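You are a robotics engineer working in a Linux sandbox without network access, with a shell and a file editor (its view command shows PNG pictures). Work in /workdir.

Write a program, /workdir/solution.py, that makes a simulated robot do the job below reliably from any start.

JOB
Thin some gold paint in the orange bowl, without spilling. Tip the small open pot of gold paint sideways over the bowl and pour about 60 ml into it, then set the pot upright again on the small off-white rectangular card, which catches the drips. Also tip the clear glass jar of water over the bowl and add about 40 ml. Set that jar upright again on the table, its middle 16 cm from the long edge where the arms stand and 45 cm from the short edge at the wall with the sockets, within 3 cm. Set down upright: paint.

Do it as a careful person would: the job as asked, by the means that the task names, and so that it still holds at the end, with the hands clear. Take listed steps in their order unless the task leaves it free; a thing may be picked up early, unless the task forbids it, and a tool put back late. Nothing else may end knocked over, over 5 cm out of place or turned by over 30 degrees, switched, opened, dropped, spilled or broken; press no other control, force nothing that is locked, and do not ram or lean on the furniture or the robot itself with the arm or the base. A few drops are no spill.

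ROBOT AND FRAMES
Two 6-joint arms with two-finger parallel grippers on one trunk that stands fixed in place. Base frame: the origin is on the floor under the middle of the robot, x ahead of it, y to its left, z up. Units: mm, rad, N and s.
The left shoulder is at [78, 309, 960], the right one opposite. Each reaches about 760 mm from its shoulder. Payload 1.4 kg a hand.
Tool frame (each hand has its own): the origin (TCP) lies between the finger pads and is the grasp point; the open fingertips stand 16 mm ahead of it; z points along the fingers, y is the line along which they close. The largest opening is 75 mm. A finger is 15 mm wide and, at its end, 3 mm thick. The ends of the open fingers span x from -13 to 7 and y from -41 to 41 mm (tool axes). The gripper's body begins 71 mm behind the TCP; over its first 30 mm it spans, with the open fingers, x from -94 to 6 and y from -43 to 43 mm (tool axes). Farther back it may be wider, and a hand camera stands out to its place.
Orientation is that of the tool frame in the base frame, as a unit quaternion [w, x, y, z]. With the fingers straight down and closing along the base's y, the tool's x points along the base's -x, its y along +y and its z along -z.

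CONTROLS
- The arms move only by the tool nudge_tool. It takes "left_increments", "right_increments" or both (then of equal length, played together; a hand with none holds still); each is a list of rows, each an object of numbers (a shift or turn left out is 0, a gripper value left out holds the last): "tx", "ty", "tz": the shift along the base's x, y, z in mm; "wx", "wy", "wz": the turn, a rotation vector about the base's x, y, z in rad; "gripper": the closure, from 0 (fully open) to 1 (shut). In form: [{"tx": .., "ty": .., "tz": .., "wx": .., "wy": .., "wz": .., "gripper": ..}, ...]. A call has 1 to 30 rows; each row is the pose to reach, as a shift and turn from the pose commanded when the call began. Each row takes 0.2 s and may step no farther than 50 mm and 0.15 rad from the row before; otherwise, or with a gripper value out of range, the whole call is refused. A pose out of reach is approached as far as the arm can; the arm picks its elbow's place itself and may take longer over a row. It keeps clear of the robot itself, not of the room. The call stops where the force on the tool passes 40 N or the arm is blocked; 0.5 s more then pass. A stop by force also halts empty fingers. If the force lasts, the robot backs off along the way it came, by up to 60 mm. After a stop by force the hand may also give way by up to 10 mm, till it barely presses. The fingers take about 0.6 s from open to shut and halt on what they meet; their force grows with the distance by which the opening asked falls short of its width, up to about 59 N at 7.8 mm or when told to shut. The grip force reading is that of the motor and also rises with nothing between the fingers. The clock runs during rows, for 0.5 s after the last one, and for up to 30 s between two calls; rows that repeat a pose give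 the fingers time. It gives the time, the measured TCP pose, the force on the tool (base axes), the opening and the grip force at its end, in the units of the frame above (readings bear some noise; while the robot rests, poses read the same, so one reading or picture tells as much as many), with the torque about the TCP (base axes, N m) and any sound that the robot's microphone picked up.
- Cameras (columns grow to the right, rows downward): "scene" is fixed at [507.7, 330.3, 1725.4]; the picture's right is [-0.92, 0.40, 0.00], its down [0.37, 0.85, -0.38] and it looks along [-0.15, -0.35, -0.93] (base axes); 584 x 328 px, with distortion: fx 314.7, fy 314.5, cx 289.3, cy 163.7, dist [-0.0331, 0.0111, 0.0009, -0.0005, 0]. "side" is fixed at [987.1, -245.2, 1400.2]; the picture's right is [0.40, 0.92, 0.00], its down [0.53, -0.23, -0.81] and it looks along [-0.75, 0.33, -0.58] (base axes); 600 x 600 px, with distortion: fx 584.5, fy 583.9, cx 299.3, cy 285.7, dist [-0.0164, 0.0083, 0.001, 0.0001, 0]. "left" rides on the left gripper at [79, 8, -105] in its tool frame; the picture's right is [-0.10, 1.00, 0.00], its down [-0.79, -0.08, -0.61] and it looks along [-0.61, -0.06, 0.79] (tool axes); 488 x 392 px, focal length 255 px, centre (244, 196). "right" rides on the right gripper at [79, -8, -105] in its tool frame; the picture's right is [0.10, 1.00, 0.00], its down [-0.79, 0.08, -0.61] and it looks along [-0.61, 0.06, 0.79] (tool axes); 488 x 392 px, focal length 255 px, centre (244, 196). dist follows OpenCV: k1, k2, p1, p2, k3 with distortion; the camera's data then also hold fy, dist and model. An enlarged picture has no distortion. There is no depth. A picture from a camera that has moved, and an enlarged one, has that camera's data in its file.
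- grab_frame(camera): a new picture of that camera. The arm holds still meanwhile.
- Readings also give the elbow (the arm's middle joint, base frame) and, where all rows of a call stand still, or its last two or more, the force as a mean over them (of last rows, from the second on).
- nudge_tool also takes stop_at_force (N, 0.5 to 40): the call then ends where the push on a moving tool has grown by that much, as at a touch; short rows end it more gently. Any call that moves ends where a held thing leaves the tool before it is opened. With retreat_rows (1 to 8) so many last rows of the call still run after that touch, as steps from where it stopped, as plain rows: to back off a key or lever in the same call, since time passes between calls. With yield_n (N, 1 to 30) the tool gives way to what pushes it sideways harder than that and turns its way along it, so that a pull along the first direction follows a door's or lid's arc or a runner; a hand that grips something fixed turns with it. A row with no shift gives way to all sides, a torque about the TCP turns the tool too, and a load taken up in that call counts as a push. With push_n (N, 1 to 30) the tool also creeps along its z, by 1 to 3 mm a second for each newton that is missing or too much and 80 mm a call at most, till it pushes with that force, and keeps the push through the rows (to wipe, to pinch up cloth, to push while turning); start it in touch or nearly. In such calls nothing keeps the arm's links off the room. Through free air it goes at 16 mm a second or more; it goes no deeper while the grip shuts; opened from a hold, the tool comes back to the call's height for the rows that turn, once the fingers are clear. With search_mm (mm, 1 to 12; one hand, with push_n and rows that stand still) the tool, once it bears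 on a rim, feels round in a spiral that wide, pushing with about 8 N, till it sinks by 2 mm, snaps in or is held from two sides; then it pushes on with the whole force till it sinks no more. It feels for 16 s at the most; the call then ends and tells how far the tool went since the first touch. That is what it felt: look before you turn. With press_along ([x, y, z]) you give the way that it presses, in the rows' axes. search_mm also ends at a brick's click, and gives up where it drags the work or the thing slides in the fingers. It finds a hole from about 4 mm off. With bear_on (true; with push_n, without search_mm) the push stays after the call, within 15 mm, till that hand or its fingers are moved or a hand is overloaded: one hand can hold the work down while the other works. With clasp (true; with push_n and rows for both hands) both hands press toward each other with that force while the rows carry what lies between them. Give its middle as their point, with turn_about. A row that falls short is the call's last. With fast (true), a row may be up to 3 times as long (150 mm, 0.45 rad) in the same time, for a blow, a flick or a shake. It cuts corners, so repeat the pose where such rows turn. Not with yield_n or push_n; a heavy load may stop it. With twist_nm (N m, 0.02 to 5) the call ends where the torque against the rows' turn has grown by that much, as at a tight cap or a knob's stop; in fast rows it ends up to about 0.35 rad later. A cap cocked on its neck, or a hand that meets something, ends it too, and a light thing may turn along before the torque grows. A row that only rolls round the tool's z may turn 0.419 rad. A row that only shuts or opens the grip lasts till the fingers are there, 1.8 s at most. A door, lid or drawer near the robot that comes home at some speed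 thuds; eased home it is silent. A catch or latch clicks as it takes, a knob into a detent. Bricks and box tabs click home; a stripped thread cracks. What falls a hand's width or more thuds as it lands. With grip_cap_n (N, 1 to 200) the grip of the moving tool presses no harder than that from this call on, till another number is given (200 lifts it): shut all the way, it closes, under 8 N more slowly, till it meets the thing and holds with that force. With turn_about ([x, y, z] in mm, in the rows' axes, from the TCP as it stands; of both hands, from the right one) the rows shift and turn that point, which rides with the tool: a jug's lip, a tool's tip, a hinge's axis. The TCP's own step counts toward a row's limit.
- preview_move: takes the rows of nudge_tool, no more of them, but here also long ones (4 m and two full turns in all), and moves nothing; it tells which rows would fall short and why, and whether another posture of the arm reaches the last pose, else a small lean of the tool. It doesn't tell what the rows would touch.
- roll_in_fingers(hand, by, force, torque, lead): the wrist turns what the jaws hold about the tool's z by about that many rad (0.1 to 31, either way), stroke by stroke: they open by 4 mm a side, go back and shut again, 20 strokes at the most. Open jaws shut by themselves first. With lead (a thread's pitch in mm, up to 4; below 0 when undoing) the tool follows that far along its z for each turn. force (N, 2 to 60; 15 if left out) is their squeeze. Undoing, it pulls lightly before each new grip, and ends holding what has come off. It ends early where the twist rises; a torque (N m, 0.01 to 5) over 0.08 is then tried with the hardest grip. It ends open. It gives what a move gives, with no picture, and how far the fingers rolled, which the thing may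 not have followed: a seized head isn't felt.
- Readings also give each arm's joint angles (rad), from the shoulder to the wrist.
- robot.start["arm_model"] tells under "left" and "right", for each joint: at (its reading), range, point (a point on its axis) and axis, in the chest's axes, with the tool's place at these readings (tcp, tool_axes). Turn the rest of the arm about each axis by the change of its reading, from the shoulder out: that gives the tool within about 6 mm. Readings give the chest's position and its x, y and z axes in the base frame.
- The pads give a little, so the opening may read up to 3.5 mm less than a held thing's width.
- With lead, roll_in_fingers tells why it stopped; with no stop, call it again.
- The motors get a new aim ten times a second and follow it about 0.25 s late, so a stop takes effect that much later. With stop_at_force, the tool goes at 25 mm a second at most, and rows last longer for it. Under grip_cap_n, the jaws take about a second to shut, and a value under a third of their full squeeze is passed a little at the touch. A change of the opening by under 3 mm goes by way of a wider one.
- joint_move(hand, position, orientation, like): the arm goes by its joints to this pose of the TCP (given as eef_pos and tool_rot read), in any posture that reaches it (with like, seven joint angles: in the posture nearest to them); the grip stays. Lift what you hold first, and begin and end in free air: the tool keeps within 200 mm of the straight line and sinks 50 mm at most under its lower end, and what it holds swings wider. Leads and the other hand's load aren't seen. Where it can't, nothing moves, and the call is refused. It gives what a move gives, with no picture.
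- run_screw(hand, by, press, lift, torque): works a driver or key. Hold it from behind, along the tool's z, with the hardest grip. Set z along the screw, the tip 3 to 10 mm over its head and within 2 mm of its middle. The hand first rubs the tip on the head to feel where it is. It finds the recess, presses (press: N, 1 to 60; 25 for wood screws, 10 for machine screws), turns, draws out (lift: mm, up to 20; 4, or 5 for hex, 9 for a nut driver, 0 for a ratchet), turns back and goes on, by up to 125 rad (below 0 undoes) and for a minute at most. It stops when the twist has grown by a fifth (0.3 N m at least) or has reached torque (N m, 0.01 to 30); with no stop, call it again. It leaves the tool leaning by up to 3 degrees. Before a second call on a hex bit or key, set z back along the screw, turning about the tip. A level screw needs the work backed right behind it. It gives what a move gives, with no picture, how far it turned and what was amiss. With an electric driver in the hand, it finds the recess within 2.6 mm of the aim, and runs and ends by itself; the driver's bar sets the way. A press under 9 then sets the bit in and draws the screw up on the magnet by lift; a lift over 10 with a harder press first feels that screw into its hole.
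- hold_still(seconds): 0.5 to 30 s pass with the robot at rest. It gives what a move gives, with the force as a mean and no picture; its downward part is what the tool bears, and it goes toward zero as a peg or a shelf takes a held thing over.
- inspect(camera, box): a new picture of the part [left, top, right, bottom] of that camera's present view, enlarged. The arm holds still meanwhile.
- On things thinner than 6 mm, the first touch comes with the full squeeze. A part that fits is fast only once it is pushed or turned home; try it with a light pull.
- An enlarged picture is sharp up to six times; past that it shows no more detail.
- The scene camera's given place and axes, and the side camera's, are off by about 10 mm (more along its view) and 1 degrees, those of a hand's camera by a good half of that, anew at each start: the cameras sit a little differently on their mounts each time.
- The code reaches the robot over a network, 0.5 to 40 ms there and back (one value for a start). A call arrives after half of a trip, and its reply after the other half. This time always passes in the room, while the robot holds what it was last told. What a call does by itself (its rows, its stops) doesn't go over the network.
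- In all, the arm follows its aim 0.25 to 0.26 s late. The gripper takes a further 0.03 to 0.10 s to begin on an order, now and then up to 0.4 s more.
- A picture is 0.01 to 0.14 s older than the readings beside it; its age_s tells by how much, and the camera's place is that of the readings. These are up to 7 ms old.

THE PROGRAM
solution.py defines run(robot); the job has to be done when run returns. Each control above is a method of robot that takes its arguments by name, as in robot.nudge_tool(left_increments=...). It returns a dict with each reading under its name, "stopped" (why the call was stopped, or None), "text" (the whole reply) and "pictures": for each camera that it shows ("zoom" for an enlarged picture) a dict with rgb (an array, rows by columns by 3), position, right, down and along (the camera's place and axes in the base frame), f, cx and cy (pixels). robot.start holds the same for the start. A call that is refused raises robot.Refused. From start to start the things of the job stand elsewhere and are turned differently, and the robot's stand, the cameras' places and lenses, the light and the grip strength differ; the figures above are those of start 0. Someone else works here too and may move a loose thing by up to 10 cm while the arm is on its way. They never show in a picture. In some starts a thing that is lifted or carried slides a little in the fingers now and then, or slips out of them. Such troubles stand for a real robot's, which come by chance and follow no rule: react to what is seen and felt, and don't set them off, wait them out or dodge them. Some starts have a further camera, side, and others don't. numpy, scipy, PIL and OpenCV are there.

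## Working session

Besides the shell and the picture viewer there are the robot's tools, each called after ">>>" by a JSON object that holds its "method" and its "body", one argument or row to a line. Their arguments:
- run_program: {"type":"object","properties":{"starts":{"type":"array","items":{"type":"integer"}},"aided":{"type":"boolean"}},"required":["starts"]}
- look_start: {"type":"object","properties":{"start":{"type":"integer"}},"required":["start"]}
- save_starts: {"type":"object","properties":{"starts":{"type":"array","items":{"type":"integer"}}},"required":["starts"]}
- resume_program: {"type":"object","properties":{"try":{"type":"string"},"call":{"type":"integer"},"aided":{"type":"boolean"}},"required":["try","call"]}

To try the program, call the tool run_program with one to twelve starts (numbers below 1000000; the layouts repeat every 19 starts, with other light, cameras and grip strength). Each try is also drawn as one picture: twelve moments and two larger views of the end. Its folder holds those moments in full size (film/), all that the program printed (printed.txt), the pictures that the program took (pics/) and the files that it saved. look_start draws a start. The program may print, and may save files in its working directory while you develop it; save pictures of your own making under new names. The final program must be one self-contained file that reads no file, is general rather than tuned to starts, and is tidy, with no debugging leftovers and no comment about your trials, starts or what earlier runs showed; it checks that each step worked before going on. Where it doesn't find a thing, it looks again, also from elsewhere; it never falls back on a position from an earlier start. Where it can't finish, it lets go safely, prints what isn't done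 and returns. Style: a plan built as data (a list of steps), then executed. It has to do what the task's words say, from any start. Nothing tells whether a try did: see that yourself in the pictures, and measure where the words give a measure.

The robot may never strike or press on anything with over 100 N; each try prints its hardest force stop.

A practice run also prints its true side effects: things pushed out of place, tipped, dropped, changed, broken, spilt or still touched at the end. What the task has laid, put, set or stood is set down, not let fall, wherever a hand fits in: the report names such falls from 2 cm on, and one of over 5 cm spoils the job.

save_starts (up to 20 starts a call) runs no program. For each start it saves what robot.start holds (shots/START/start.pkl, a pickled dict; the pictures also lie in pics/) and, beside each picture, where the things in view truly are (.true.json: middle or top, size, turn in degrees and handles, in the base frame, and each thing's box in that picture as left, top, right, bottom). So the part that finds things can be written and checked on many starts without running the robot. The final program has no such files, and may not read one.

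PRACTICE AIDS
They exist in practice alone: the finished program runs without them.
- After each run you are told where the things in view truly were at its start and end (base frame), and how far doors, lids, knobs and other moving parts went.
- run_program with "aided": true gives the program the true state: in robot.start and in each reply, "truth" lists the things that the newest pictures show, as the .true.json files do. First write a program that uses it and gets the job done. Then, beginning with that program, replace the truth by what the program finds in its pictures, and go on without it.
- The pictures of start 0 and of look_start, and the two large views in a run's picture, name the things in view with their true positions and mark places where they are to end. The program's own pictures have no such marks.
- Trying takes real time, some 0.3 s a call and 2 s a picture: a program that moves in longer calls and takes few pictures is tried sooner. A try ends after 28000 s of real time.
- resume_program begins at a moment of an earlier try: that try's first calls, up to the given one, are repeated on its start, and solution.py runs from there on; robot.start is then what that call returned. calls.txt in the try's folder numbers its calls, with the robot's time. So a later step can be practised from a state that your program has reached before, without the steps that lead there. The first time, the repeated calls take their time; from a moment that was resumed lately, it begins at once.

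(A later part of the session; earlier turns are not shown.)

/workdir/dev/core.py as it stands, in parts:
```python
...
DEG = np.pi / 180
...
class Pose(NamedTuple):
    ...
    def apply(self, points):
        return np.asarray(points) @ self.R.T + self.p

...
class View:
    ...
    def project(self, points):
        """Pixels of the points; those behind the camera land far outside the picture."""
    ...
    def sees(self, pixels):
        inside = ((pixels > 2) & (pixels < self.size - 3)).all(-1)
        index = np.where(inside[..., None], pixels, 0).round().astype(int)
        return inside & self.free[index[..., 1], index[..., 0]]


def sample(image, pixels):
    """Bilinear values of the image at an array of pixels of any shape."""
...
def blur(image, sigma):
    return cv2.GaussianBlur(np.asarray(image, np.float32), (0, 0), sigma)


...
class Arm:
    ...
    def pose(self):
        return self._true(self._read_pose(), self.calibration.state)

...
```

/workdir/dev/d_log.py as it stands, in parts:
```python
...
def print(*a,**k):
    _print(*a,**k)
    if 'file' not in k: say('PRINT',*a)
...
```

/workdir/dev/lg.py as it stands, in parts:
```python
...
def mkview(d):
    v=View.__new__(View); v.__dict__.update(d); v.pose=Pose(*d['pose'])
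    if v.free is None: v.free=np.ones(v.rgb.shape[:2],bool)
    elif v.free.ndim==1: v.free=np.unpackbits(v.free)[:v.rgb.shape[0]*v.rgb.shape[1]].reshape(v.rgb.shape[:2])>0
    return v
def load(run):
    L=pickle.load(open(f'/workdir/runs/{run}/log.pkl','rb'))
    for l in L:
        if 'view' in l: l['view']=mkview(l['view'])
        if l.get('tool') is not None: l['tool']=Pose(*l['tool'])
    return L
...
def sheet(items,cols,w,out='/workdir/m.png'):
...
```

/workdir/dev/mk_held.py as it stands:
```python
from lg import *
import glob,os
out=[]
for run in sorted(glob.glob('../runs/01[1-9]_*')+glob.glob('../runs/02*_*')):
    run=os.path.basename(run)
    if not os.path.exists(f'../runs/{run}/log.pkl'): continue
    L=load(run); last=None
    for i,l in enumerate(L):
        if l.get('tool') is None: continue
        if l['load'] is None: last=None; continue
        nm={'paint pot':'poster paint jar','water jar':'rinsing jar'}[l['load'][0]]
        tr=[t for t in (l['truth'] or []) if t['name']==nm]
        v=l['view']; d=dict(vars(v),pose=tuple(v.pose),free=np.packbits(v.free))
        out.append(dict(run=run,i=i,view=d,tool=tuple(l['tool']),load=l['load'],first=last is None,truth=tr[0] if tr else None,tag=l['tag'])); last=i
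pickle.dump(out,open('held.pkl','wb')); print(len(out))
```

```bash
cd /workdir/runs && sed -n '/look 8 /,/no room/p' 014_start100/log.txt | grep -v "fit check" | cut -c6-175 | sed -E 's/STOPPED nudge_tool (.{40}).*/STOPPED \1/' | head -48
```

```text
 77.3 look 8 pick_up 5 True gap 74.8
 77.3   fit glimpse ['paint pot'] 21 [-5.1  4.3  0. ] 0.65
 80.9   move l 6 [442.  89. 795.] err [-1.3  0.5 -0.1] lat -0.8 [-0.2  0.2 -0.1] F [-2.6, 1.7, 1.7] 74.8
 82.3   grip 1.0 59.0 56.0 [443.3  88.2 795. ]
 82.3 look 9 pick_up>check_hold 6 True gap 59.0 ves [442.8  89.1 793.3] 0.0 [([450.0, 99.0, 793.0], 0)]
 85.4   move l 4 [444.  89. 796.] err [2.  0.2 1. ] lat 1.8 [-0.2 -0.   0. ] F [-2.3, 1.3, -2.9] 59.0
 87.8 STOPPED stopped in row 8 (left hand): the held t
 87.8 PRINT Trouble in the step 'pick up the paint pot': the left arm stopped short: stopped in row 8 (left hand): the held thing left the tool; the commanded pose is now
 87.8 RECOVER
 90.1   move l 4 [450.  86. 883.] err [ 1.1 -0.4  0.9] lat 0.7 [-0.1 -0.3  0. ] F [1.4, -0.1, 0.3] 0.1
 92.0   grip 0.0 74.4 0.2 [450.1  85.8 882.7]
 94.8   move l 11 [417. 129. 930.] err [ 2.4 -1.5 -1.6] lat 1.1 [ 0.4 -0.3  0.4] F [3.9, -1.6, -1.1] 74.4
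 98.5   move l 10 [389. 112. 941.] err [-0.7  0.3  0.1] lat -0.1 [-0.5 -0.1 -0.3] F [-2.4, 2.0, -0.7] 74.4
 98.5 look 10 pick_up>locate>look_down 7 True gap 74.4
 98.5   fit spot ['paint pot'] 21 [-11.5   5.2   0. ] 0.71
 98.5   azimuth -53 radial -29
104.1   move l 10 [406. 134. 848.] err [-0.2 -1.1  2.8] lat -0.8 [0.3 0.  0.1] F [0.3, -0.5, 1.8] 74.4
104.1 look 11 pick_up 8 True gap 74.4
104.1   fit glimpse ['paint pot'] 21 [-1.1  1.1  0. ] 0.71
107.5   move l 5 [414. 122. 827.] err [-4.1  1.5 -0.3] lat -2.6 [ 0.1  0.5 -0.2] F [-2.2, 1.2, 1.1] 74.4
107.5 look 12 pick_up 9 True gap 74.4
107.5   fit glimpse ['paint pot'] 21 [-2.5  2.   0. ] 0.68
110.8   move l 5 [426. 108. 812.] err [0.  1.5 0.3] lat 0.8 [ 0.  -0.2 -0.2] F [-3.7, 2.6, 2.1] 74.4
110.8 look 13 pick_up 10 True gap 74.4
110.8   fit glimpse ['paint pot'] 21 [-2.8  4.1  0. ] 0.7
114.3   move l 6 [439.  90. 794.] err [-0.5 -1.3  1. ] lat -1.1 [-0.   0.1  0.1] F [-2.9, 1.3, 2.1] 74.4
116.1   grip 1.0 58.0 55.7 [440.9  89.8 795.5]
116.1 look 14 pick_up>check_hold 11 True gap 58.0 ves [439.7  90.7 793. ] 0.0 [([446.0, 101.0, 793.0], 0)]
119.3   move l 4 [441.  89. 796.] err [ 1.1 -1.4  1.9] lat 0.2 [-0.1 -0.3  0.1] F [-0.5, 0.9, -2.9] 58.0
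121.5   move l 8 [437.  91. 869.] err [-3.6  0.8 -6.4] lat -2.6 [ 0.4  0.8 -0.1] F [-0.9, 1.1, -5.2] 58.0
121.5 look 15 pick_up>check_hold 12 True gap 58.0 ves [436.1  92.4 866.2] 1.0 [([442.0, 103.0, 867.0], 1)]
121.5   stance [-42.5  90. ] radial -42
126.8 STOPPED stopped in row 9 (left hand): the held t
126.8 PRINT Trouble in the step 'pour 60 ml of paint into the bowl': the left arm stopped short: stopped in row 9 (left hand): the held thing left the tool; the commanded
126.8 RECOVER
129.2   move l 4 [432. -51. 901.] err [ 1.5 -1.3  1.8] lat 0.2 [-0.3 -0.4 -0. ] F [1.0, -0.4, 0.0] 0.0
130.7   grip 0.0 74.4 0.1 [432.3 -51.  901. ]
133.5   move l 11 [392. -14. 947.] err [ 2.2 -3.  -1.1] lat -0.6 [-0.2 -0.2  0.2] F [2.6, -2.7, -0.4] 74.4
137.0   move l 9 [380. -10. 942.] err [0.2 0.9 1.1] lat 0.8 [-0.5 -0.4  0.2] F [-5.4, 4.3, -0.8] 74.4
137.0 look 16 pour>pick_up>locate>look_down 13 True gap 74.4
137.0   fit spot ['paint pot'] 21 [ 1.3 17.3  0. ] 0.64
137.0   fit spot ['paint pot'] 12 [-13.2   8.2   0. ] 0.45
137.0   fit spot ['paint pot'] 12 [-6.   3.5  0. ] 0.22
137.0   fit spot ['paint pot'] 12 [ 2.6 -5.8  0. ] 0.66
137.0   fit spot ['paint pot'] 12 [11.4 14.4  0. ] 0.21
137.0 PRINT Trouble in the step 'pour 60 ml of paint into the bowl': the left arm has no room.
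```

```bash
cd /workdir/dev && python3 - <<'E'
from lg import *
L=load('014_start100')
idx=[i for i,l in enumerate(L) if l.get('load') is not None]
print(idx)
sheet([(i,L[i]['view'].rgb[40:340,110:380].copy()) for i in idx],len(idx),270)
E
```

```text
[9, 14, 15]
```

View /workdir/m.png

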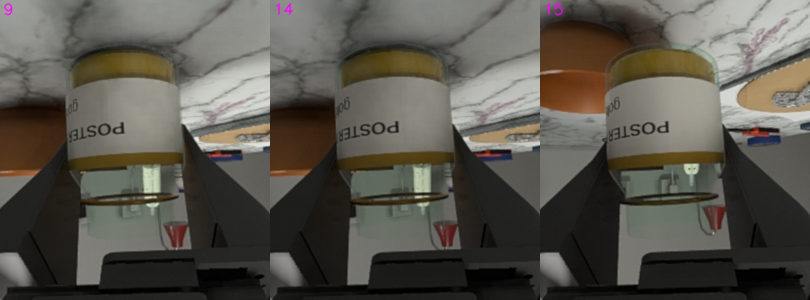

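```bash
cd /workdir/runs && sed -n '/pick_up>check_hold 1[0-9]/,$p' 014_start101/log.txt | grep -vE "fit check" | sed -n '/stance/,/set_down>check/p' | tail -17 | cut -c6-165; cd ../dev; python3 - <<'E'
from lg import *
L=load('014_start101')
idx=[i for i,l in enumerate(L) if l.get('tool') is not None and (l['tag'].startswith('pour') or l['tag'].startswith('find_bowl') or l['tag'].startswith('set_down'))]
print([(i,L[i]['tag'][-22:]) for i in idx])
sheet([(i,L[i]['view'].rgb.copy()) for i in [idx[3],idx[7],idx[-4],idx[-3],idx[-2],idx[-1]]],3,488)
E
```

```text
203.9   move r 14 [463. -41. 880.] err [ 2.8 -0.9  1.4] lat -0.3 [-1.  -0.5 -0.4] F [-0.7, 0.7, -1.2] 71.2
203.9 look 25 pour>aim_at_bowl>check_hold 12 True gap 71.2 ves [463.1 -41.7 880.4] 43.8 [([466.0, -39.0, 880.0], 44)]
203.9   fit spot ['bowl'] 21 [ 1.5 -1.3  0. ] 0.98
203.9   fit aim_at_bowl ['bowl'] 9 [ 0.  -0.4  0. ] 0.98
203.9   CONTENT 66.7
206.7   move r 6 [463. -40. 875.] err [ 1.2  0.6 -0.3] lat -0.3 [-0.2  0.  -0.4] F [-0.2, -0.5, -1.2] 71.2
208.7   move r 7 [463. -42. 870.] err [0.4 0.8 0.9] lat 1.1 [-0.2 -0.1 -0.3] F [-0.1, 0.7, -0.2] 71.2
213.1   move r 7 [460. -42. 892.] err [ -2.7  -0.5 -12. ] lat -8.2 [ 0.3  1.7 -0.1] F [0.3, -0.4, -5.0] 71.1
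215.7   POURED water jar asked 68.6 got 68.7
215.7 look 26 pour>check_hold 13 True gap 71.1 ves [460.8 -44.2 892.6] 46.1 [([465.0, -43.0, 892.0], 46)]
215.7   fit pour ['bowl'] 9 [0.  1.6 0. ] 0.97
215.7   CONTENT 97.4
220.1   move r 12 [458. -44. 864.] err [-3.  -0.  -9.6] lat 0.8 [ 0.7  1.4 -0.2] F [0.7, -0.4, -3.3] 71.1
223.6 PRINT The bowl's level shows about 31 ml from the water jar.
223.6   azimuth 18 radial 10
227.6   move r 15 [ 427. -236.  826.] err [-0.7  1.   2.3] lat 1.2 [-0.   0.4 -0. ] F [0.4, 0.4, 0.0] 71.1
227.6 look 27 set_down>check_hold 14 True gap 71.1 ves [ 428.5 -234.3  829. ] 0.1 [([432.0, -232.0, 830.0], 0)]
[(4, '_bowl>locate>look_down'), (11, 'aim_at_bowl>check_hold'), (12, 'aim_at_bowl>check_hold'), (13, 'pour>check_hold'), (14, 'set_down>check_hold'), (15, 'set_down>check_hold'), (16, '_down>locate>look_down'), (17, '_bowl>locate>look_down'), (24, 'aim_at_bowl>check_hold'), (25, 'aim_at_bowl>check_hold'), (26, 'pour>check_hold'), (27, 'set_down>check_hold'), (28, '_down>locate>look_down')]
```

View /workdir/m.png

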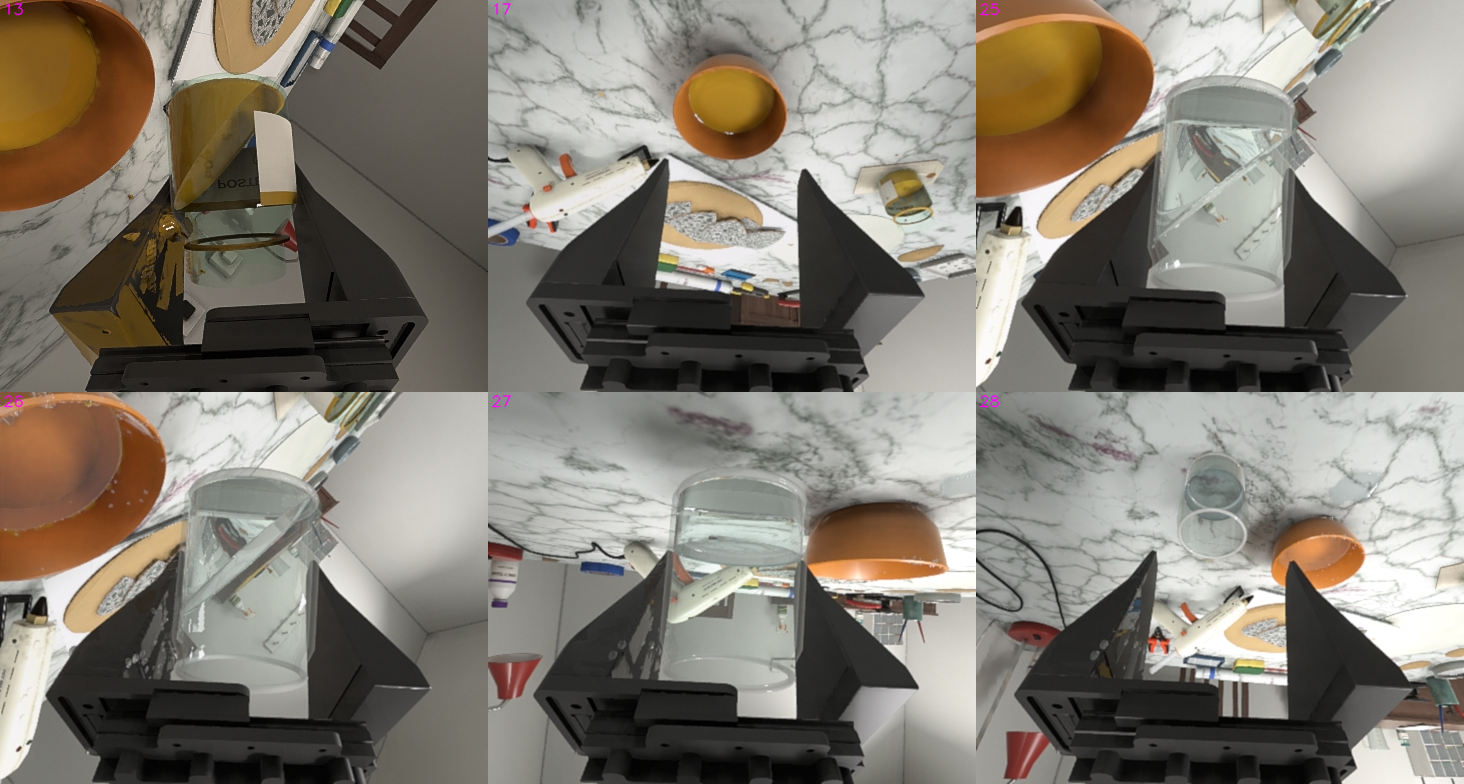

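```bash
cd /workdir/dev && python3 mk_held.py && cat > t_slide3.py <<'E'
from lg import *
import sys,time
np.set_printoptions(precision=1,suppress=True,linewidth=200)
D=pickle.load(open('held.pkl','rb'))
RING={'water jar':(89,31.7),'paint pot':(70,23.3)}
def ridges(view,mode):
    g=blur(np.log(view.rgb[...,2 if mode==0 else 1]+12.0),0.7)
    k=np.ones((9,1),np.uint8)
    r=cv2.morphologyEx(g,cv2.MORPH_BLACKHAT,k)
    if mode==2: r=np.maximum(r,0.7*cv2.morphologyEx(g,cv2.MORPH_TOPHAT,k))
    return r
def slide(view,name,pose):
    h,rad=RING[name]; r=ridges(view,0 if name=='paint pot' else 1); cap=0.8 if name=='paint pot' else 0.12
    r=blur(cap*np.tanh(r/cap),1.0)/cap; r=r-blur(r,5)
    ang=np.r_[np.linspace(-65,65,27),np.linspace(120,240,25)]*DEG
    P=np.c_[rad*np.cos(ang),rad*np.sin(ang),np.full(len(ang),h-44.)]
    best=np.zeros(4)
    for step,cnt in ((1,((-14,4),(-15,15),(0,0),(0,0))),(0.3,((-4,4),(-4,4),(0,0),(0,0)))):
        g=best+step*np.mgrid[tuple(slice(a,b+1) for a,b in cnt)].reshape(4,-1).T*[0.7,1,1,1]
        R=Rotation.from_rotvec(g[:,1:2]*[0,DEG,0]).as_matrix()
        px=view.project(pose.apply(P@R.transpose(0,2,1)+(g[:,[2,3,0]]+[0,0,44])[:,None]))
        sh=view.sees(px); s=(sample(r,px)*sh).sum(1)/np.maximum(sh.sum(1),40); k=s.argmax(); best=g[k]
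    return best[:2],s[k]
if __name__=='__main__':
  rows=[]
  for d in D:
    v=mkview(d['view']); pose=Pose(*d['tool'])@Pose(*d['load'][1]); t=np.arccos(min(1,pose.R[2,2]))/DEG
    if d['first']: rows.append([d['run'][9:].rjust(3)+d['load'][0][0]])
    if t>20: continue
    b,s=slide(v,d['load'][0],pose); tt=d['truth']['tilt']-t if d['truth'] else 0
    rows[-1].append('%3.0f/%3.0f(%2d)%s'%(*b,s*100,'*' if tt>1.6 else ' '))
  for r in sorted(rows,key=lambda r:r[0][-1]):
    if len(r)>2: print(*r[:8])
E
python3 t_slide3.py
```

```text
334
 38p   0/  0(44)    0/  0(44)   -0/  0(47)   -0/  0(46)    0/  0(46)    0/  0(45)    0/  0(45) 
 40p   1/ -5(41)    1/ -5(40)    1/ -5(40)    1/ -5(40)    1/ -5(39)    1/ -5(40)    1/ -5(40) 
 45p   0/  0(47)    0/  0(46)    0/  0(45)    0/  0(48)    1/  0(47)    0/  0(44) 
 47p   2/  0(43)    2/  0(44)    1/  0(44)    1/ -1(41)    1/  0(41)   -3/ -5(20)*  -3/ -5(21)*
 50p   0/ -0(41)    0/ -0(39)    0/ -0(40)    0/  0(40)    3/ -8(35)    0/  0(40)    0/  0(37) 
 51p   1/  0(46)    1/  0(44)   -0/ -8(39)*  -0/ -8(39)*   0/ -8(39)    0/ -7(38)   -4/ -6(47)*
 57p   2/ -7(38)    0/  0(38)    0/  0(39)    1/  1(39)   -4/ -3(43)*  -4/ -4(32)*
 59p   1/ -7(34)   -1/ -1(35)   -1/ -1(35)   -0/ -0(34)    0/  0(39)   -0/  0(38) 
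 64p   0/  0(44)    0/ -0(44)    0/  0(47)    0/ -7(41)    0/ -7(40)*   0/ -7(38)*
 66p   2/  1(44)    2/  1(44)    2/  1(45)    3/  1(45)    2/  1(45)    2/  1(45) 
 69p  -1/ -0(46)   -1/ -0(44)   -1/ -0(46)   -1/ -1(46)   -1/ -1(49) 
 69p  -1/ -0(51)   -1/ -0(50) 
 70p   1/ -7(39)   -1/ -0(37)    1/ -7(38)    2/ -7(39)    1/ -7(39)    2/ -7(38)   -0/ -0(39) 
 76p   2/  1(43)    2/  0(43)    2/  0(43)    2/  1(38)    2/  1(41)    2/  1(41) 
 79p   1/  0(45)    1/ -0(44)    1/ -0(46)    1/  0(40)    2/ -0(43)    0/ -8(32) 
 83p  -1/ -0(41)   -0/ -0(40)   -0/ -0(37)   -0/ -6(38)   -3/ -5(42)*  -3/ -5(42)*
 83p   1/  0(44)    2/  0(43)   -2/ -6(49)*  -2/ -5(48)*
 84p   2/  0(46)    2/  0(45)    2/  0(46)    2/  1(46)    2/  1(48)    2/  1(47) 
 88p   2/ -7(38)    0/ -0(38)    2/ -7(36)    2/ -7(33)    2/ -7(40)    0/  0(41) 
 94p  -2/ -0(43)   -1/ -0(42)   -2/ -1(40)   -2/ -0(39)   -2/ -0(44)   -2/ -0(44) 
100p   1/ -6(38)    1/ -6(37) 
101p   0/  0(40)    0/  0(41)    0/ -0(39)    0/  0(43)    1/  0(42) 
103p   0/  0(43)    1/  0(43)    0/  0(44)    0/ -6(36)*   1/ -7(34) 
105p  -1/  0(42)   -1/ -0(41)   -1/ -0(40)   -0/  0(43)   -0/  0(43) 
106p   0/  0(46)    1/ -0(42)    1/ -0(43)    1/  0(47)    1/  1(47) 
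 96p   0/ -6(39)   -0/ -6(39)   -2/ -5(39)*  -1/ -6(40)*  -1/ -5(37)*
 98p  -0/ -0(37)   -1/ -0(38)    1/ -8(38)   -1/ -0(36)   -0/ -0(38) 
 99p   2/ -7(40)    0/  0(40)    2/ -7(37)    0/  0(40)    0/  0(40) 
 38w   0/  3(13)   -2/ -1(14)   -6/ -7(14)   -6/ -7(14)  -11/ 16( 4) 
 45w   0/  2( 7)    0/  2(12)   -0/ -1(31)   -0/ -1(31)    0/ -0( 8) 
 57w  -1/ -1(31)   -1/ -0(31)   -0/  0(27)   -1/ -0(27)   -1/ -0( 6) 
 59w  -1/ -0(34)   -1/ -1(34)   -1/  0(33)   -1/  0(33)   -1/ -1(19) 
 64w  -1/  1(12)   -1/  0(15)   -1/  0(13)   -1/  1(12)   -1/ -0(13) 
 66w  -1/ -6( 5)   -1/ -7( 3)   -1/ -7( 4)   -1/ -8( 4)   -1/ -7( 6) 
 69w  -1/  0(35)   -1/  1(35)   -1/  1(31)   -6/-11(33)   -7/-11(24)*
 69w  -0/  1(16)   -0/  1(13)   -0/  1(22) 
 70w  -1/ -0(32)   -1/  0(32)   -0/  1(28)   -1/  1(20)   -0/  1(12) 
 79w   1/  1(31)   -5/-11(36)   -4/ -8( 4)   -2/ -4( 3)   -5/-10(34) 
 84w   1/ -1(34)    1/  0(34)    1/  0(33)    1/ -1(33)    2/  2(14) 
 94w  -1/  2(30)   -1/  2(27)   -1/  1(12)   -2/  0(12)   -2/  0( 8) 
101w   0/  0(33)    0/  0(33)    2/  4(16)    1/  1(11) 
103w  -0/ -1(34)   -0/  0(33)   -1/  0(31)   -0/  0(13) 
105w  -1/ -1(24)   -2/ -2(22)   -1/ -1(29)   -2/ -2(10) 
106w   0/  1(32)   -0/ -0(32)    3/  7(10)    0/  0( 9) 
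 96w  -2/  0(28)   -2/ -1(27)   -2/  0(23)   -2/ -1(13) 
 98w  -1/  0(33)   -2/ -0(33)   -1/  2(16)   -1/ -0(22) 
 99w   1/  2(10)    1/  3(14)   -1/ -1(17)   -2/ -4( 4) 
```

```bash
cd /workdir/dev; ls -la; wc -l p*.py; cat mk.sh; cat ed.py
```

```text
total 427576
drwxr-xr-x 2 agent agent      4096 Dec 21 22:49 .
drwxr-xr-x 8 agent agent      4096 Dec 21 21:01 ..
-rw-r--r-- 1 agent agent      2283 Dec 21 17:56 bot.py
-rw-r--r-- 1 agent agent      1461 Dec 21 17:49 cam.py
-rw-r--r-- 1 agent agent      1502 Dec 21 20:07 cases.py
-rw-r--r-- 1 agent agent     58769 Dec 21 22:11 core.py
-rw-r--r-- 1 agent agent      4225 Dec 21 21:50 d_log.py
-rw-r--r-- 1 agent agent       150 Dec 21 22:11 ed.py
-rw-r--r-- 1 agent agent 199979912 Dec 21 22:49 held.pkl
-rw-r--r-- 1 agent agent      1655 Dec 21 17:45 kin.py
-rw-r--r-- 1 agent agent      1360 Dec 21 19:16 lg.py
-rw-r--r-- 1 agent agent         0 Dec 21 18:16 log.txt
-rwxr-xr-x 1 agent agent       162 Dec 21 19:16 mk.sh
-rw-r--r-- 1 agent agent       789 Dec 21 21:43 mk_held.py
-rw-r--r-- 1 agent agent      1098 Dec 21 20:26 mk_tops.py
-rw-r--r-- 1 agent agent       718 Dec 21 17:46 mont.py
-rw-r--r-- 1 agent agent     11618 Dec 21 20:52 p1_geometry.py
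-rw-r--r-- 1 agent agent      9777 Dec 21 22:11 p2_find.py
-rw-r--r-- 1 agent agent     13541 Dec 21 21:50 p3_arm.py
-rw-r--r-- 1 agent agent      6702 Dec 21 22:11 p4_room.py
-rw-r--r-- 1 agent agent     17131 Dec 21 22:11 p5_job.py
-rw-r--r-- 1 agent agent     52572 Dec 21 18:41 probe_rows.pkl
-rw-r--r-- 1 agent agent      4062 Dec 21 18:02 reg.py
-rw-r--r-- 1 agent agent       646 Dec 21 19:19 t_18.py
-rw-r--r-- 1 agent agent      1018 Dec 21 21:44 t_aside.py
-rw-r--r-- 1 agent agent      2380 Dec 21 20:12 t_bench.py
-rw-r--r-- 1 agent agent       622 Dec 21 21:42 t_bowls.py
-rw-r--r-- 1 agent agent       890 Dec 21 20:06 t_close.py
-rw-r--r-- 1 agent agent       917 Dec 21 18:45 t_col.py
-rw-r--r-- 1 agent agent       403 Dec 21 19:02 t_e2.py
-rw-r--r-- 1 agent agent      2176 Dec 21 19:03 t_edge.py
-rw-r--r-- 1 agent agent      1759 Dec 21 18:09 t_fit.py
-rw-r--r-- 1 agent agent      1166 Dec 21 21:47 t_glimpse.py
-rw-r--r-- 1 agent agent       738 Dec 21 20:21 t_hand.py
-rw-r--r-- 1 agent agent      1813 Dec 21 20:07 t_hough.py
-rw-r--r-- 1 agent agent       612 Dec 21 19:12 t_lens.py
-rw-r--r-- 1 agent agent      2019 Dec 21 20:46 t_level.py
-rw-r--r-- 1 agent agent       751 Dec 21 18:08 t_met.py
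-rw-r--r-- 1 agent agent       815 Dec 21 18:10 t_met2.py
-rw-r--r-- 1 agent agent      2029 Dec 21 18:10 t_met3.py
-rw-r--r-- 1 agent agent      1723 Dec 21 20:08 t_model.py
-rw-r--r-- 1 agent agent      3430 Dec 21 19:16 t_plan.py
-rw-r--r-- 1 agent agent       935 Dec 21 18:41 t_probe.py
-rw-r--r-- 1 agent agent       473 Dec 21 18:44 t_probe2.py
-rw-r--r-- 1 agent agent       779 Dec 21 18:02 t_reg.py
-rw-r--r-- 1 agent agent       971 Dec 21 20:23 t_scene.py
-rw-r--r-- 1 agent agent      2484 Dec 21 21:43 t_slide.py
-rw-r--r-- 1 agent agent       452 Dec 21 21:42 t_slide0.py
-rw-r--r-- 1 agent agent       515 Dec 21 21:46 t_slide1.py
-rw-r--r-- 1 agent agent       879 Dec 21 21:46 t_slide2.py
-rw-r--r-- 1 agent agent      1725 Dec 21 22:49 t_slide3.py
-rw-r--r-- 1 agent agent      1447 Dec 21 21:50 t_stance.py
-rw-r--r-- 1 agent agent      1205 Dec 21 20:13 t_there.py
-rw-r--r-- 1 agent agent      1281 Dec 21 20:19 t_there2.py
-rw-r--r-- 1 agent agent       808 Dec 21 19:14 t_tips.py
-rw-r--r-- 1 agent agent       632 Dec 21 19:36 t_v.py
-rw-r--r-- 1 agent agent      1939 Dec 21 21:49 t_vol.py
-rw-r--r-- 1 agent agent      1653 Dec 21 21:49 t_vol2.py
-rw-r--r-- 1 agent agent       626 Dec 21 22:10 t_vol3.py
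-rw-r--r-- 1 agent agent       332 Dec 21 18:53 t_wall.py
-rw-r--r-- 1 agent agent      2057 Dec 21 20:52 t_wall2.py
-rw-r--r-- 1 agent agent 110348686 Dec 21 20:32 tops.pkl
-rw-r--r-- 1 agent agent      1264 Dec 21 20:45 walls.py
-rw-r--r-- 1 agent agent  63529775 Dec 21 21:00 walls0.pkl
-rw-r--r-- 1 agent agent  63529777 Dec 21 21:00 walls1.pkl
-rw-r--r-- 1 agent agent      1061 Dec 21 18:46 x_collect.py
-rw-r--r-- 1 agent agent       102 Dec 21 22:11 x_content.py
-rw-r--r-- 1 agent agent        99 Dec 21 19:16 x_dry.py
-rw-r--r-- 1 agent agent      6223 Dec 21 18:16 x_exp1.py
-rw-r--r-- 1 agent agent       849 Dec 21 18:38 x_probe.py
-rw-r--r-- 1 agent agent      1154 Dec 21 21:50 x_watch.py
-rw-r--r-- 1 agent agent       561 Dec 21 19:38 x_which.py
  281 p1_geometry.py
  203 p2_find.py
  306 p3_arm.py
  129 p4_room.py
  385 p5_job.py
 1304 total
#!/bin/bash
cd /workdir/dev; cat p1_geometry.py p2_find.py p3_arm.py p4_room.py p5_job.py > core.py; cat core.py "$@" > ../solution.py; python3 -c "import core" 
def sub(f,pairs):
    s=open(f).read()
    for a,b in pairs:
        assert s.count(a)==1,(f,a,s.count(a)); s=s.replace(a,b)
    open(f,'w').write(s)
```

```bash
cd /workdir/dev; cat p5_job.py
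```

```text
# ---------------------------------------------------------------- the job

class Pouring(NamedTuple):
    """How a vessel is poured: its lip's radius and lead past the bowl's middle, and the tilt that gives the amount."""
    side: str
    vessel: Thing
    amount: float
    weights: tuple
    lip: float
    lead: float
    tilt: float
    ml_per_tilt: float
    rate: float
    hold: float


PAINT = Pouring("left", POT, 60, (3.2, 2.5), lip=21, lead=12, tilt=81.2 * DEG, ml_per_tilt=2.6 / DEG, rate=8 * DEG, hold=5)
WATER = Pouring("right", JAR, 40, (3.0, 2.6), lip=32, lead=11, tilt=68.6 * DEG, ml_per_tilt=4.5 / DEG, rate=16 * DEG, hold=2)
JAR_SPOT = {"front": 160.0, "wall": 450.0}
LOOK_TILT, BRINK_TILT = 45 * DEG, 52 * DEG
SHORTFALL, MOST_TOP_UP = 14.0, 20.0


class Job:
    """The steps of the job. Each checks its work and raises Trouble if it has not worked."""

    def __init__(self, robot):
        self.robot = robot
        self.calibration = Calibration()
        self.arms = {side: Arm(robot, side, self.calibration) for side in ("left", "right")}
        self.room = Room()
        self.table = None
        self.lean = np.zeros(6)
        self.doubted = {}
        self.taken_from = {}
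        self.wanted = {}
        self.reached = {}

    # looking

    def travel(self, arm, goal):
        arm.follow(self.room.route(arm, goal))

    def park(self, arm):
        azimuth = {"left": 50, "right": -35}[arm.side] * DEG
        if arm.load is None:
            goal = Pose(at_height(arm.foot + 265 * heading(azimuth), 270), hand_axes(azimuth, 15 * DEG))
        else:
            goal = arm.holding(standing(arm.foot + 380 * heading(azimuth / 3), azimuth / 3, 150))
        if np.linalg.norm(goal.p - arm.pose.p) > 30:
            self.travel(arm, goal)

    def scene(self):
        """A sharp top view from the scene camera, with the arms out of the way."""
        for arm in self.arms.values():
            self.park(arm)
        whole = View(self.robot.grab_frame(camera="scene")["pictures"]["scene"])
        corners = [np.array([i, j]) * 0.324 * whole.size for i in range(3) for j in range(3)]
        boxes = [np.r_[corner, corner + 0.352 * whole.size].astype(int).tolist() for corner in corners]
        top = top_view(whole, [View(self.robot.inspect(camera="scene", box=box)["pictures"]["zoom"]) for box in boxes])
        return top.placed(top.pose.moved(self.lean))

    def look_down(self, arm, place):
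        self.travel(arm, self.room.overlook(arm, place))
        return arm.look(self.table)

    def note(self, view, things):
        """Enter those of the things that the view shows anywhere on the table."""
        for thing in things:
            found = search(view, thing, self.room.spots())
            if found is not None:
                self.room.places[thing] = found

    def hunt(self, thing):
        """Look for a thing that is not where it was: from above, then along the table with the free hands."""
        held = [arm.load.thing for arm in self.arms.values() if arm.load is not None]
        top = self.scene()
        self.room.places.pop(thing, None)
        self.note(top, [other for other in THINGS if other not in held])
        front = self.room.front
        along = np.cross(UP, front.inward)
        for arm in self.arms.values():
            for aside in (-200, 0, 200):
                if thing not in self.room.places and arm.load is None:
                    reach = (arm.foot - front.point) @ along + aside
                    self.note(self.look_down(arm, front.point + 130 * front.inward + reach * along), [thing])
            self.park(arm)
        if thing not in self.room.places:
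            raise Trouble(f"the {thing.name} is nowhere to be seen")

    def spot(self, view, thing):
        """The thing's pose in the view, at its known place or within a push from there, or None."""
        before = self.room.places[thing]
        near = fit(view, thing.parts, before, on_table(thing), 21)
        if near.score > thing.proof and apart(near.pose.p, before.p) < 14:
            return near.pose
        return search(view, thing, self.room.spots(before.p, 140))

    def glimpse(self, view, thing):
        """The thing's pose in a low view, or None if it seems to have been moved. Each place is doubted only once."""
        before = self.room.places[thing]
        near = fit(view, thing.parts, before, on_table(thing), 21)
        if near.score > 0.85 * thing.proof and apart(near.pose.p, before.p) < 14:
            return near.pose
        if thing in self.doubted and apart(self.doubted[thing].p, before.p) < 6:
            return before
        self.doubted[thing] = before
        return None

    def locate(self, arm, thing):
        """Hold the empty hand over the thing and fix its place. Gives the view."""
        for _ in range(4):
            if thing not in self.room.places:
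                self.hunt(thing)
            place = self.room.places[thing].p
            view = self.look_down(arm, place)
            found = self.spot(view, thing)
            if found is None:
                self.hunt(thing)
                continue
            self.room.places[thing] = found
            if apart(found.p, place) < 45:
                return view
        raise Trouble(f"the {thing.name} does not stay where it is seen")

    def check_hold(self, arm):
        """Look at the held vessel and take it in if it has clearly slid down. Gives the view past it."""
        view, vessel = arm.look(self.table), arm.load.thing
        if not arm.grips(vessel):
            raise Trouble(f"the {vessel.name} has slipped in the fingers")
        held = arm.pose @ arm.load.pose
        seen = fit(view, vessel.parts, held, np.r_[held.R[:, 2], 0, 0, 0][None], 24)
        if seen.score > vessel.proof and (held.p - seen.pose.p) @ held.R[:, 2] > 8:
            arm.load = Load(vessel, arm.pose.inverse() @ seen.pose)
        return arm.past_load(view)

    # handling

    def tip(self, arm, pouring, stance, start, end, rate, weight=None, rise=0.0):
        count = max(2, int(np.ceil(abs(end - start) / rate / arm.ROW_TIME)))
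        rows = zip(start + (end - start) * eased(count), np.linspace(0, rise, count + 1)[1:])
        arm.follow([self.room.tipped(arm, pouring, stance, tilt).shifted(lift * UP) for tilt, lift in rows], weight)

    def bowl_stays(self, view):
        """Bring the bowl's place up to date. Tells whether it is still under the vessel."""
        before, found = self.room.places[BOWL], self.spot(view, BOWL)
        if found is None:
            return self.glimpse(view, BOWL) is not None
        self.room.places[BOWL] = found
        return apart(found.p, before.p) < 12

    def aim_at_bowl(self, arm, pouring):
        """Hold the vessel over the bowl, tipped as far as it stays dry. Gives the stance and the bowl's content."""
        for _ in range(5):
            place = self.room.places[BOWL]
            stance = self.room.stance(arm, pouring)
            self.travel(arm, self.room.tipped(arm, pouring, stance, 0))
            self.check_hold(arm)
            arm.make_up_lag(0.5)
            self.tip(arm, pouring, stance, 0, LOOK_TILT, 18 * DEG)
            view = self.check_hold(arm)
            if self.bowl_stays(view):
                return stance, content(view, self.room.places[BOWL])
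            self.hold_upright(arm)
            if self.room.places[BOWL] is place:
                self.hunt(BOWL)
        raise Trouble("the bowl does not stay where it is seen")

    def let_flow(self, arm, pouring, stance, tilt):
        """Tip to the tilt in one go, so that the stream stays clear of the vessel's wall, and back."""
        arm.make_up_lag(0.7)
        self.tip(arm, pouring, stance, LOOK_TILT, BRINK_TILT, 8 * DEG)
        asked = tilt + np.clip(BRINK_TILT - arm.tilt, -3 * DEG, 3 * DEG)
        self.tip(arm, pouring, stance, BRINK_TILT, asked, pouring.rate, pouring.weights[1])
        arm.wait(pouring.hold)
        self.reached[pouring] = arm.tilt
        self.tip(arm, pouring, stance, asked, LOOK_TILT, 23 * DEG, rise=25)
        arm.wait(2)

    def hold_upright(self, arm):
        held = arm.pose @ arm.load.pose
        arm.go(arm.holding(standing(held.apply(GRASP.p), bearing(held.R[:, 0]), CARRY_HEIGHT)), speed=60)

    def lower(self, arm, place, azimuth, floor):
        """Stand the held vessel on the place and take the hand away."""
        for height, lag_share in ((12, 0.3), (0, 0.6)):
            arm.make_up_lag(lag_share)
            arm.go(arm.holding(standing(place, azimuth, floor + height)), speed=25)
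        self.release(arm)

    def release(self, arm):
        arm.bear(0.0)
        if arm.load is not None:
            self.room.places[arm.load.thing] = standing((arm.pose @ arm.load.pose).p, 0)
        arm.load = None
        arm.grip(0.0)
        arm.trim *= 0
        arm.go(backed(arm.pose, 75), speed=40)

    def jar_spot(self):
        edges = (self.room.front, JAR_SPOT["front"]), (self.room.wall, JAR_SPOT["wall"])
        return at_height(sum((edge.point @ edge.inward + distance * self.calibration.scale) * edge.inward
                             for edge, distance in edges), 0)

    # steps

    def survey(self):
        top = self.scene()
        lean = TableMap(top).lean([arm.first_view for arm in self.arms.values()])
        self.lean = self.lean + lean
        top = top.placed(top.pose.moved(lean))
        self.table = TableMap(top)
        turns = np.arange(-12, 12.1, 0.5) * DEG
        self.room.front = table_edge(top, at_height((380, -100), 0), heading(0), 190, 900, turns)
        if self.room.front is None:
            raise Trouble("the table's long edge is not to be seen")
        self.note(top, THINGS)

    def find_wall(self):
        arm, front = self.arms["right"], self.room.front
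        inward = np.cross(UP, front.inward)
        arm.look(self.table)
        seen = []
        for azimuth, back in ((-65, 90), (-50, 110), (-75, 50), (-40, 70)):
            beside = front.point + ((arm.foot - front.point) @ inward - back) * inward
            self.travel(arm, Pose(at_height(beside + 80 * front.inward, 235), hand_axes(azimuth * DEG, 25 * DEG)))
            edge = table_edge(arm.look(self.table), beside + 110 * front.inward - 300 * inward, inward, 220, 190, [0])
            if edge is not None:
                for other in seen:
                    if abs((edge.point - other.point) @ inward) < 18:
                        self.room.wall = Edge((edge.point + other.point) / 2, inward)
                        return self.park(arm)
                seen.append(edge)
        raise Trouble("the table's short edge is not to be seen")

    def find_bowl(self, side):
        self.locate(self.arms[side], BOWL)

    def pick_up(self, pouring):
        arm, vessel = self.arms[pouring.side], pouring.vessel
        if arm.load is not None:
            return
        self.locate(arm, vessel)
        place = self.room.places[vessel].p
        azimuth = self.room.grasp_azimuth(arm, vessel, place, GRASP)
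        across = np.cross(UP, heading(azimuth))
        self.travel(arm, backed(standing(place, azimuth) @ GRASP, 75))
        for distance, lag_share in ((50, 0.0), (28, 0.7), (0, 0.7)):
            found = self.glimpse(arm.look(self.table), vessel)
            if found is None:
                raise Trouble(f"the {vessel.name} seems to have been moved")
            place = place + 0.7 * np.clip((found.p - place) @ across, -4, 4) * across
            arm.make_up_lag(lag_share)
            arm.go(backed(standing(place, azimuth) @ GRASP, distance), speed=35)
        arm.grip(1.0)
        if not arm.grips(vessel):
            raise Trouble(f"the fingers have not closed on the {vessel.name}")
        local = arm.pose.inverse() @ standing(place, azimuth)
        arm.load = Load(vessel, local.shifted([0, -local.apply(GRASP.p)[1], 0]))
        self.taken_from[vessel] = self.room.places.pop(vessel).p
        self.check_hold(arm)
        arm.trim *= 0
        arm.bear(pouring.weights[pouring in self.reached])
        arm.go(arm.holding(standing(place, azimuth, CARRY_HEIGHT)), speed=60)
        self.check_hold(arm)

    def pour(self, pouring):
        """Pour to the tilt that gives the amount; a further attempt adds what the bowl's level shows to be missing."""
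        self.pick_up(pouring)
        arm = self.arms[pouring.side]
        stance, before = self.aim_at_bowl(arm, pouring)
        wanted = self.wanted.setdefault(pouring, before + pouring.amount)
        missing = wanted - before
        if missing > SHORTFALL:
            tilt = pouring.tilt
            if pouring in self.reached:
                tilt = min(self.reached[pouring] + missing / pouring.ml_per_tilt, tilt + MOST_TOP_UP / pouring.ml_per_tilt)
            self.let_flow(arm, pouring, stance, tilt)
            missing = wanted - content(self.check_hold(arm), self.room.places[BOWL])
        self.hold_upright(arm)
        arm.wait(3)
        if missing > SHORTFALL:
            raise Trouble(f"about {missing:.0f} ml are missing in the bowl")
        print(f"The bowl's level shows about {pouring.amount - missing:.0f} ml from the {pouring.vessel.name}.")

    def set_down(self, pouring, support):
        self.pick_up(pouring)
        arm, vessel = self.arms[pouring.side], pouring.vessel
        floor = 0 if support is None else support.height
        for _ in range(4):
            if support is not None and support not in self.room.places:
                self.hunt(support)
            place = self.jar_spot() if support is None else self.room.places[support].p
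            azimuth = self.room.grasp_azimuth(arm, vessel, place, arm.load.pose.inverse())
            arm.trim *= 0
            if support is None:
                break
            self.travel(arm, arm.holding(standing(place - 65 * heading(azimuth), azimuth, CARRY_HEIGHT)))
            if self.glimpse(self.check_hold(arm), support) is not None:
                break
            self.hunt(support)
        else:
            raise Trouble(f"the {support.name} does not stay where it is seen")
        self.travel(arm, arm.holding(standing(place, azimuth, floor + 30)))
        self.check_hold(arm)
        self.lower(arm, place, azimuth, floor)
        view = self.locate(arm, vessel)
        if support is not None:
            self.room.places[support] = self.spot(view, support) or self.room.places[support]
            place = self.room.places[support].p
        if apart(self.room.places[vessel].p, place) > 14:
            raise Trouble(f"the {vessel.name} does not stand on its place")

    def rest(self, side):
        self.park(self.arms[side])

    # when a step has not worked

    def put_back(self, arm):
        place = self.taken_from[arm.load.thing]
        azimuth = self.room.grasp_azimuth(arm, arm.load.thing, place, arm.load.pose.inverse())
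        self.travel(arm, arm.holding(standing(place, azimuth, 30)))
        self.lower(arm, place, azimuth, 0)

    def recover(self):
        """Hold a vessel upright, or put it back if the hold is poor; open a low, empty hand and draw it back."""
        for arm in self.arms.values():
            arm.wait(0.5)
            arm.trim *= 0
            if arm.load is not None and arm.read("finger_gap") > 25:
                self.hold_upright(arm)
                if not arm.grips(arm.load.thing):
                    self.put_back(arm)
            elif arm.load is not None or arm.pose.p[2] < TABLE_Z + 90:
                self.release(arm)

    def let_go(self):
        """Stand held vessels back where they were taken from, and take the hands away."""
        for arm in self.arms.values():
            if arm.load is not None:
                self.put_back(arm)
            self.park(arm)


PLAN = [
    ("look over the table", Job.survey),
    ("find the table's short edge", Job.find_wall),
    ("find the bowl for the paint", Job.find_bowl, "left"),
    ("pick up the paint pot", Job.pick_up, PAINT),
    ("pour 60 ml of paint into the bowl", Job.pour, PAINT),
    ("set the paint pot on the card", Job.set_down, PAINT, CARD),
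    ("take the left hand away", Job.rest, "left"),
    ("find the bowl for the water", Job.find_bowl, "right"),
    ("pick up the water jar", Job.pick_up, WATER),
    ("pour 40 ml of water into the bowl", Job.pour, WATER),
    ("set the water jar on its spot", Job.set_down, WATER, None),
    ("take the right hand away", Job.rest, "right"),
]
ATTEMPTS = 4


def attempt(job, name, step, *arguments):
    """Run a step. Tells whether it has worked."""
    try:
        step(job, *arguments)
        return True
    except (Trouble, job.robot.Refused) as trouble:
        print(f"Trouble in the step '{name}': {trouble}.")
        return False


def run(robot):
    job = Job(robot)
    for index, step in enumerate(PLAN):
        for _ in range(ATTEMPTS):
            if attempt(job, *step):
                break
            attempt(job, "recover", Job.recover)
        else:
            attempt(job, "let go", Job.let_go)
            print("Not done: " + "; ".join(name for name, *_ in PLAN[index:]) + ".")
            return
    print("Done.")
```

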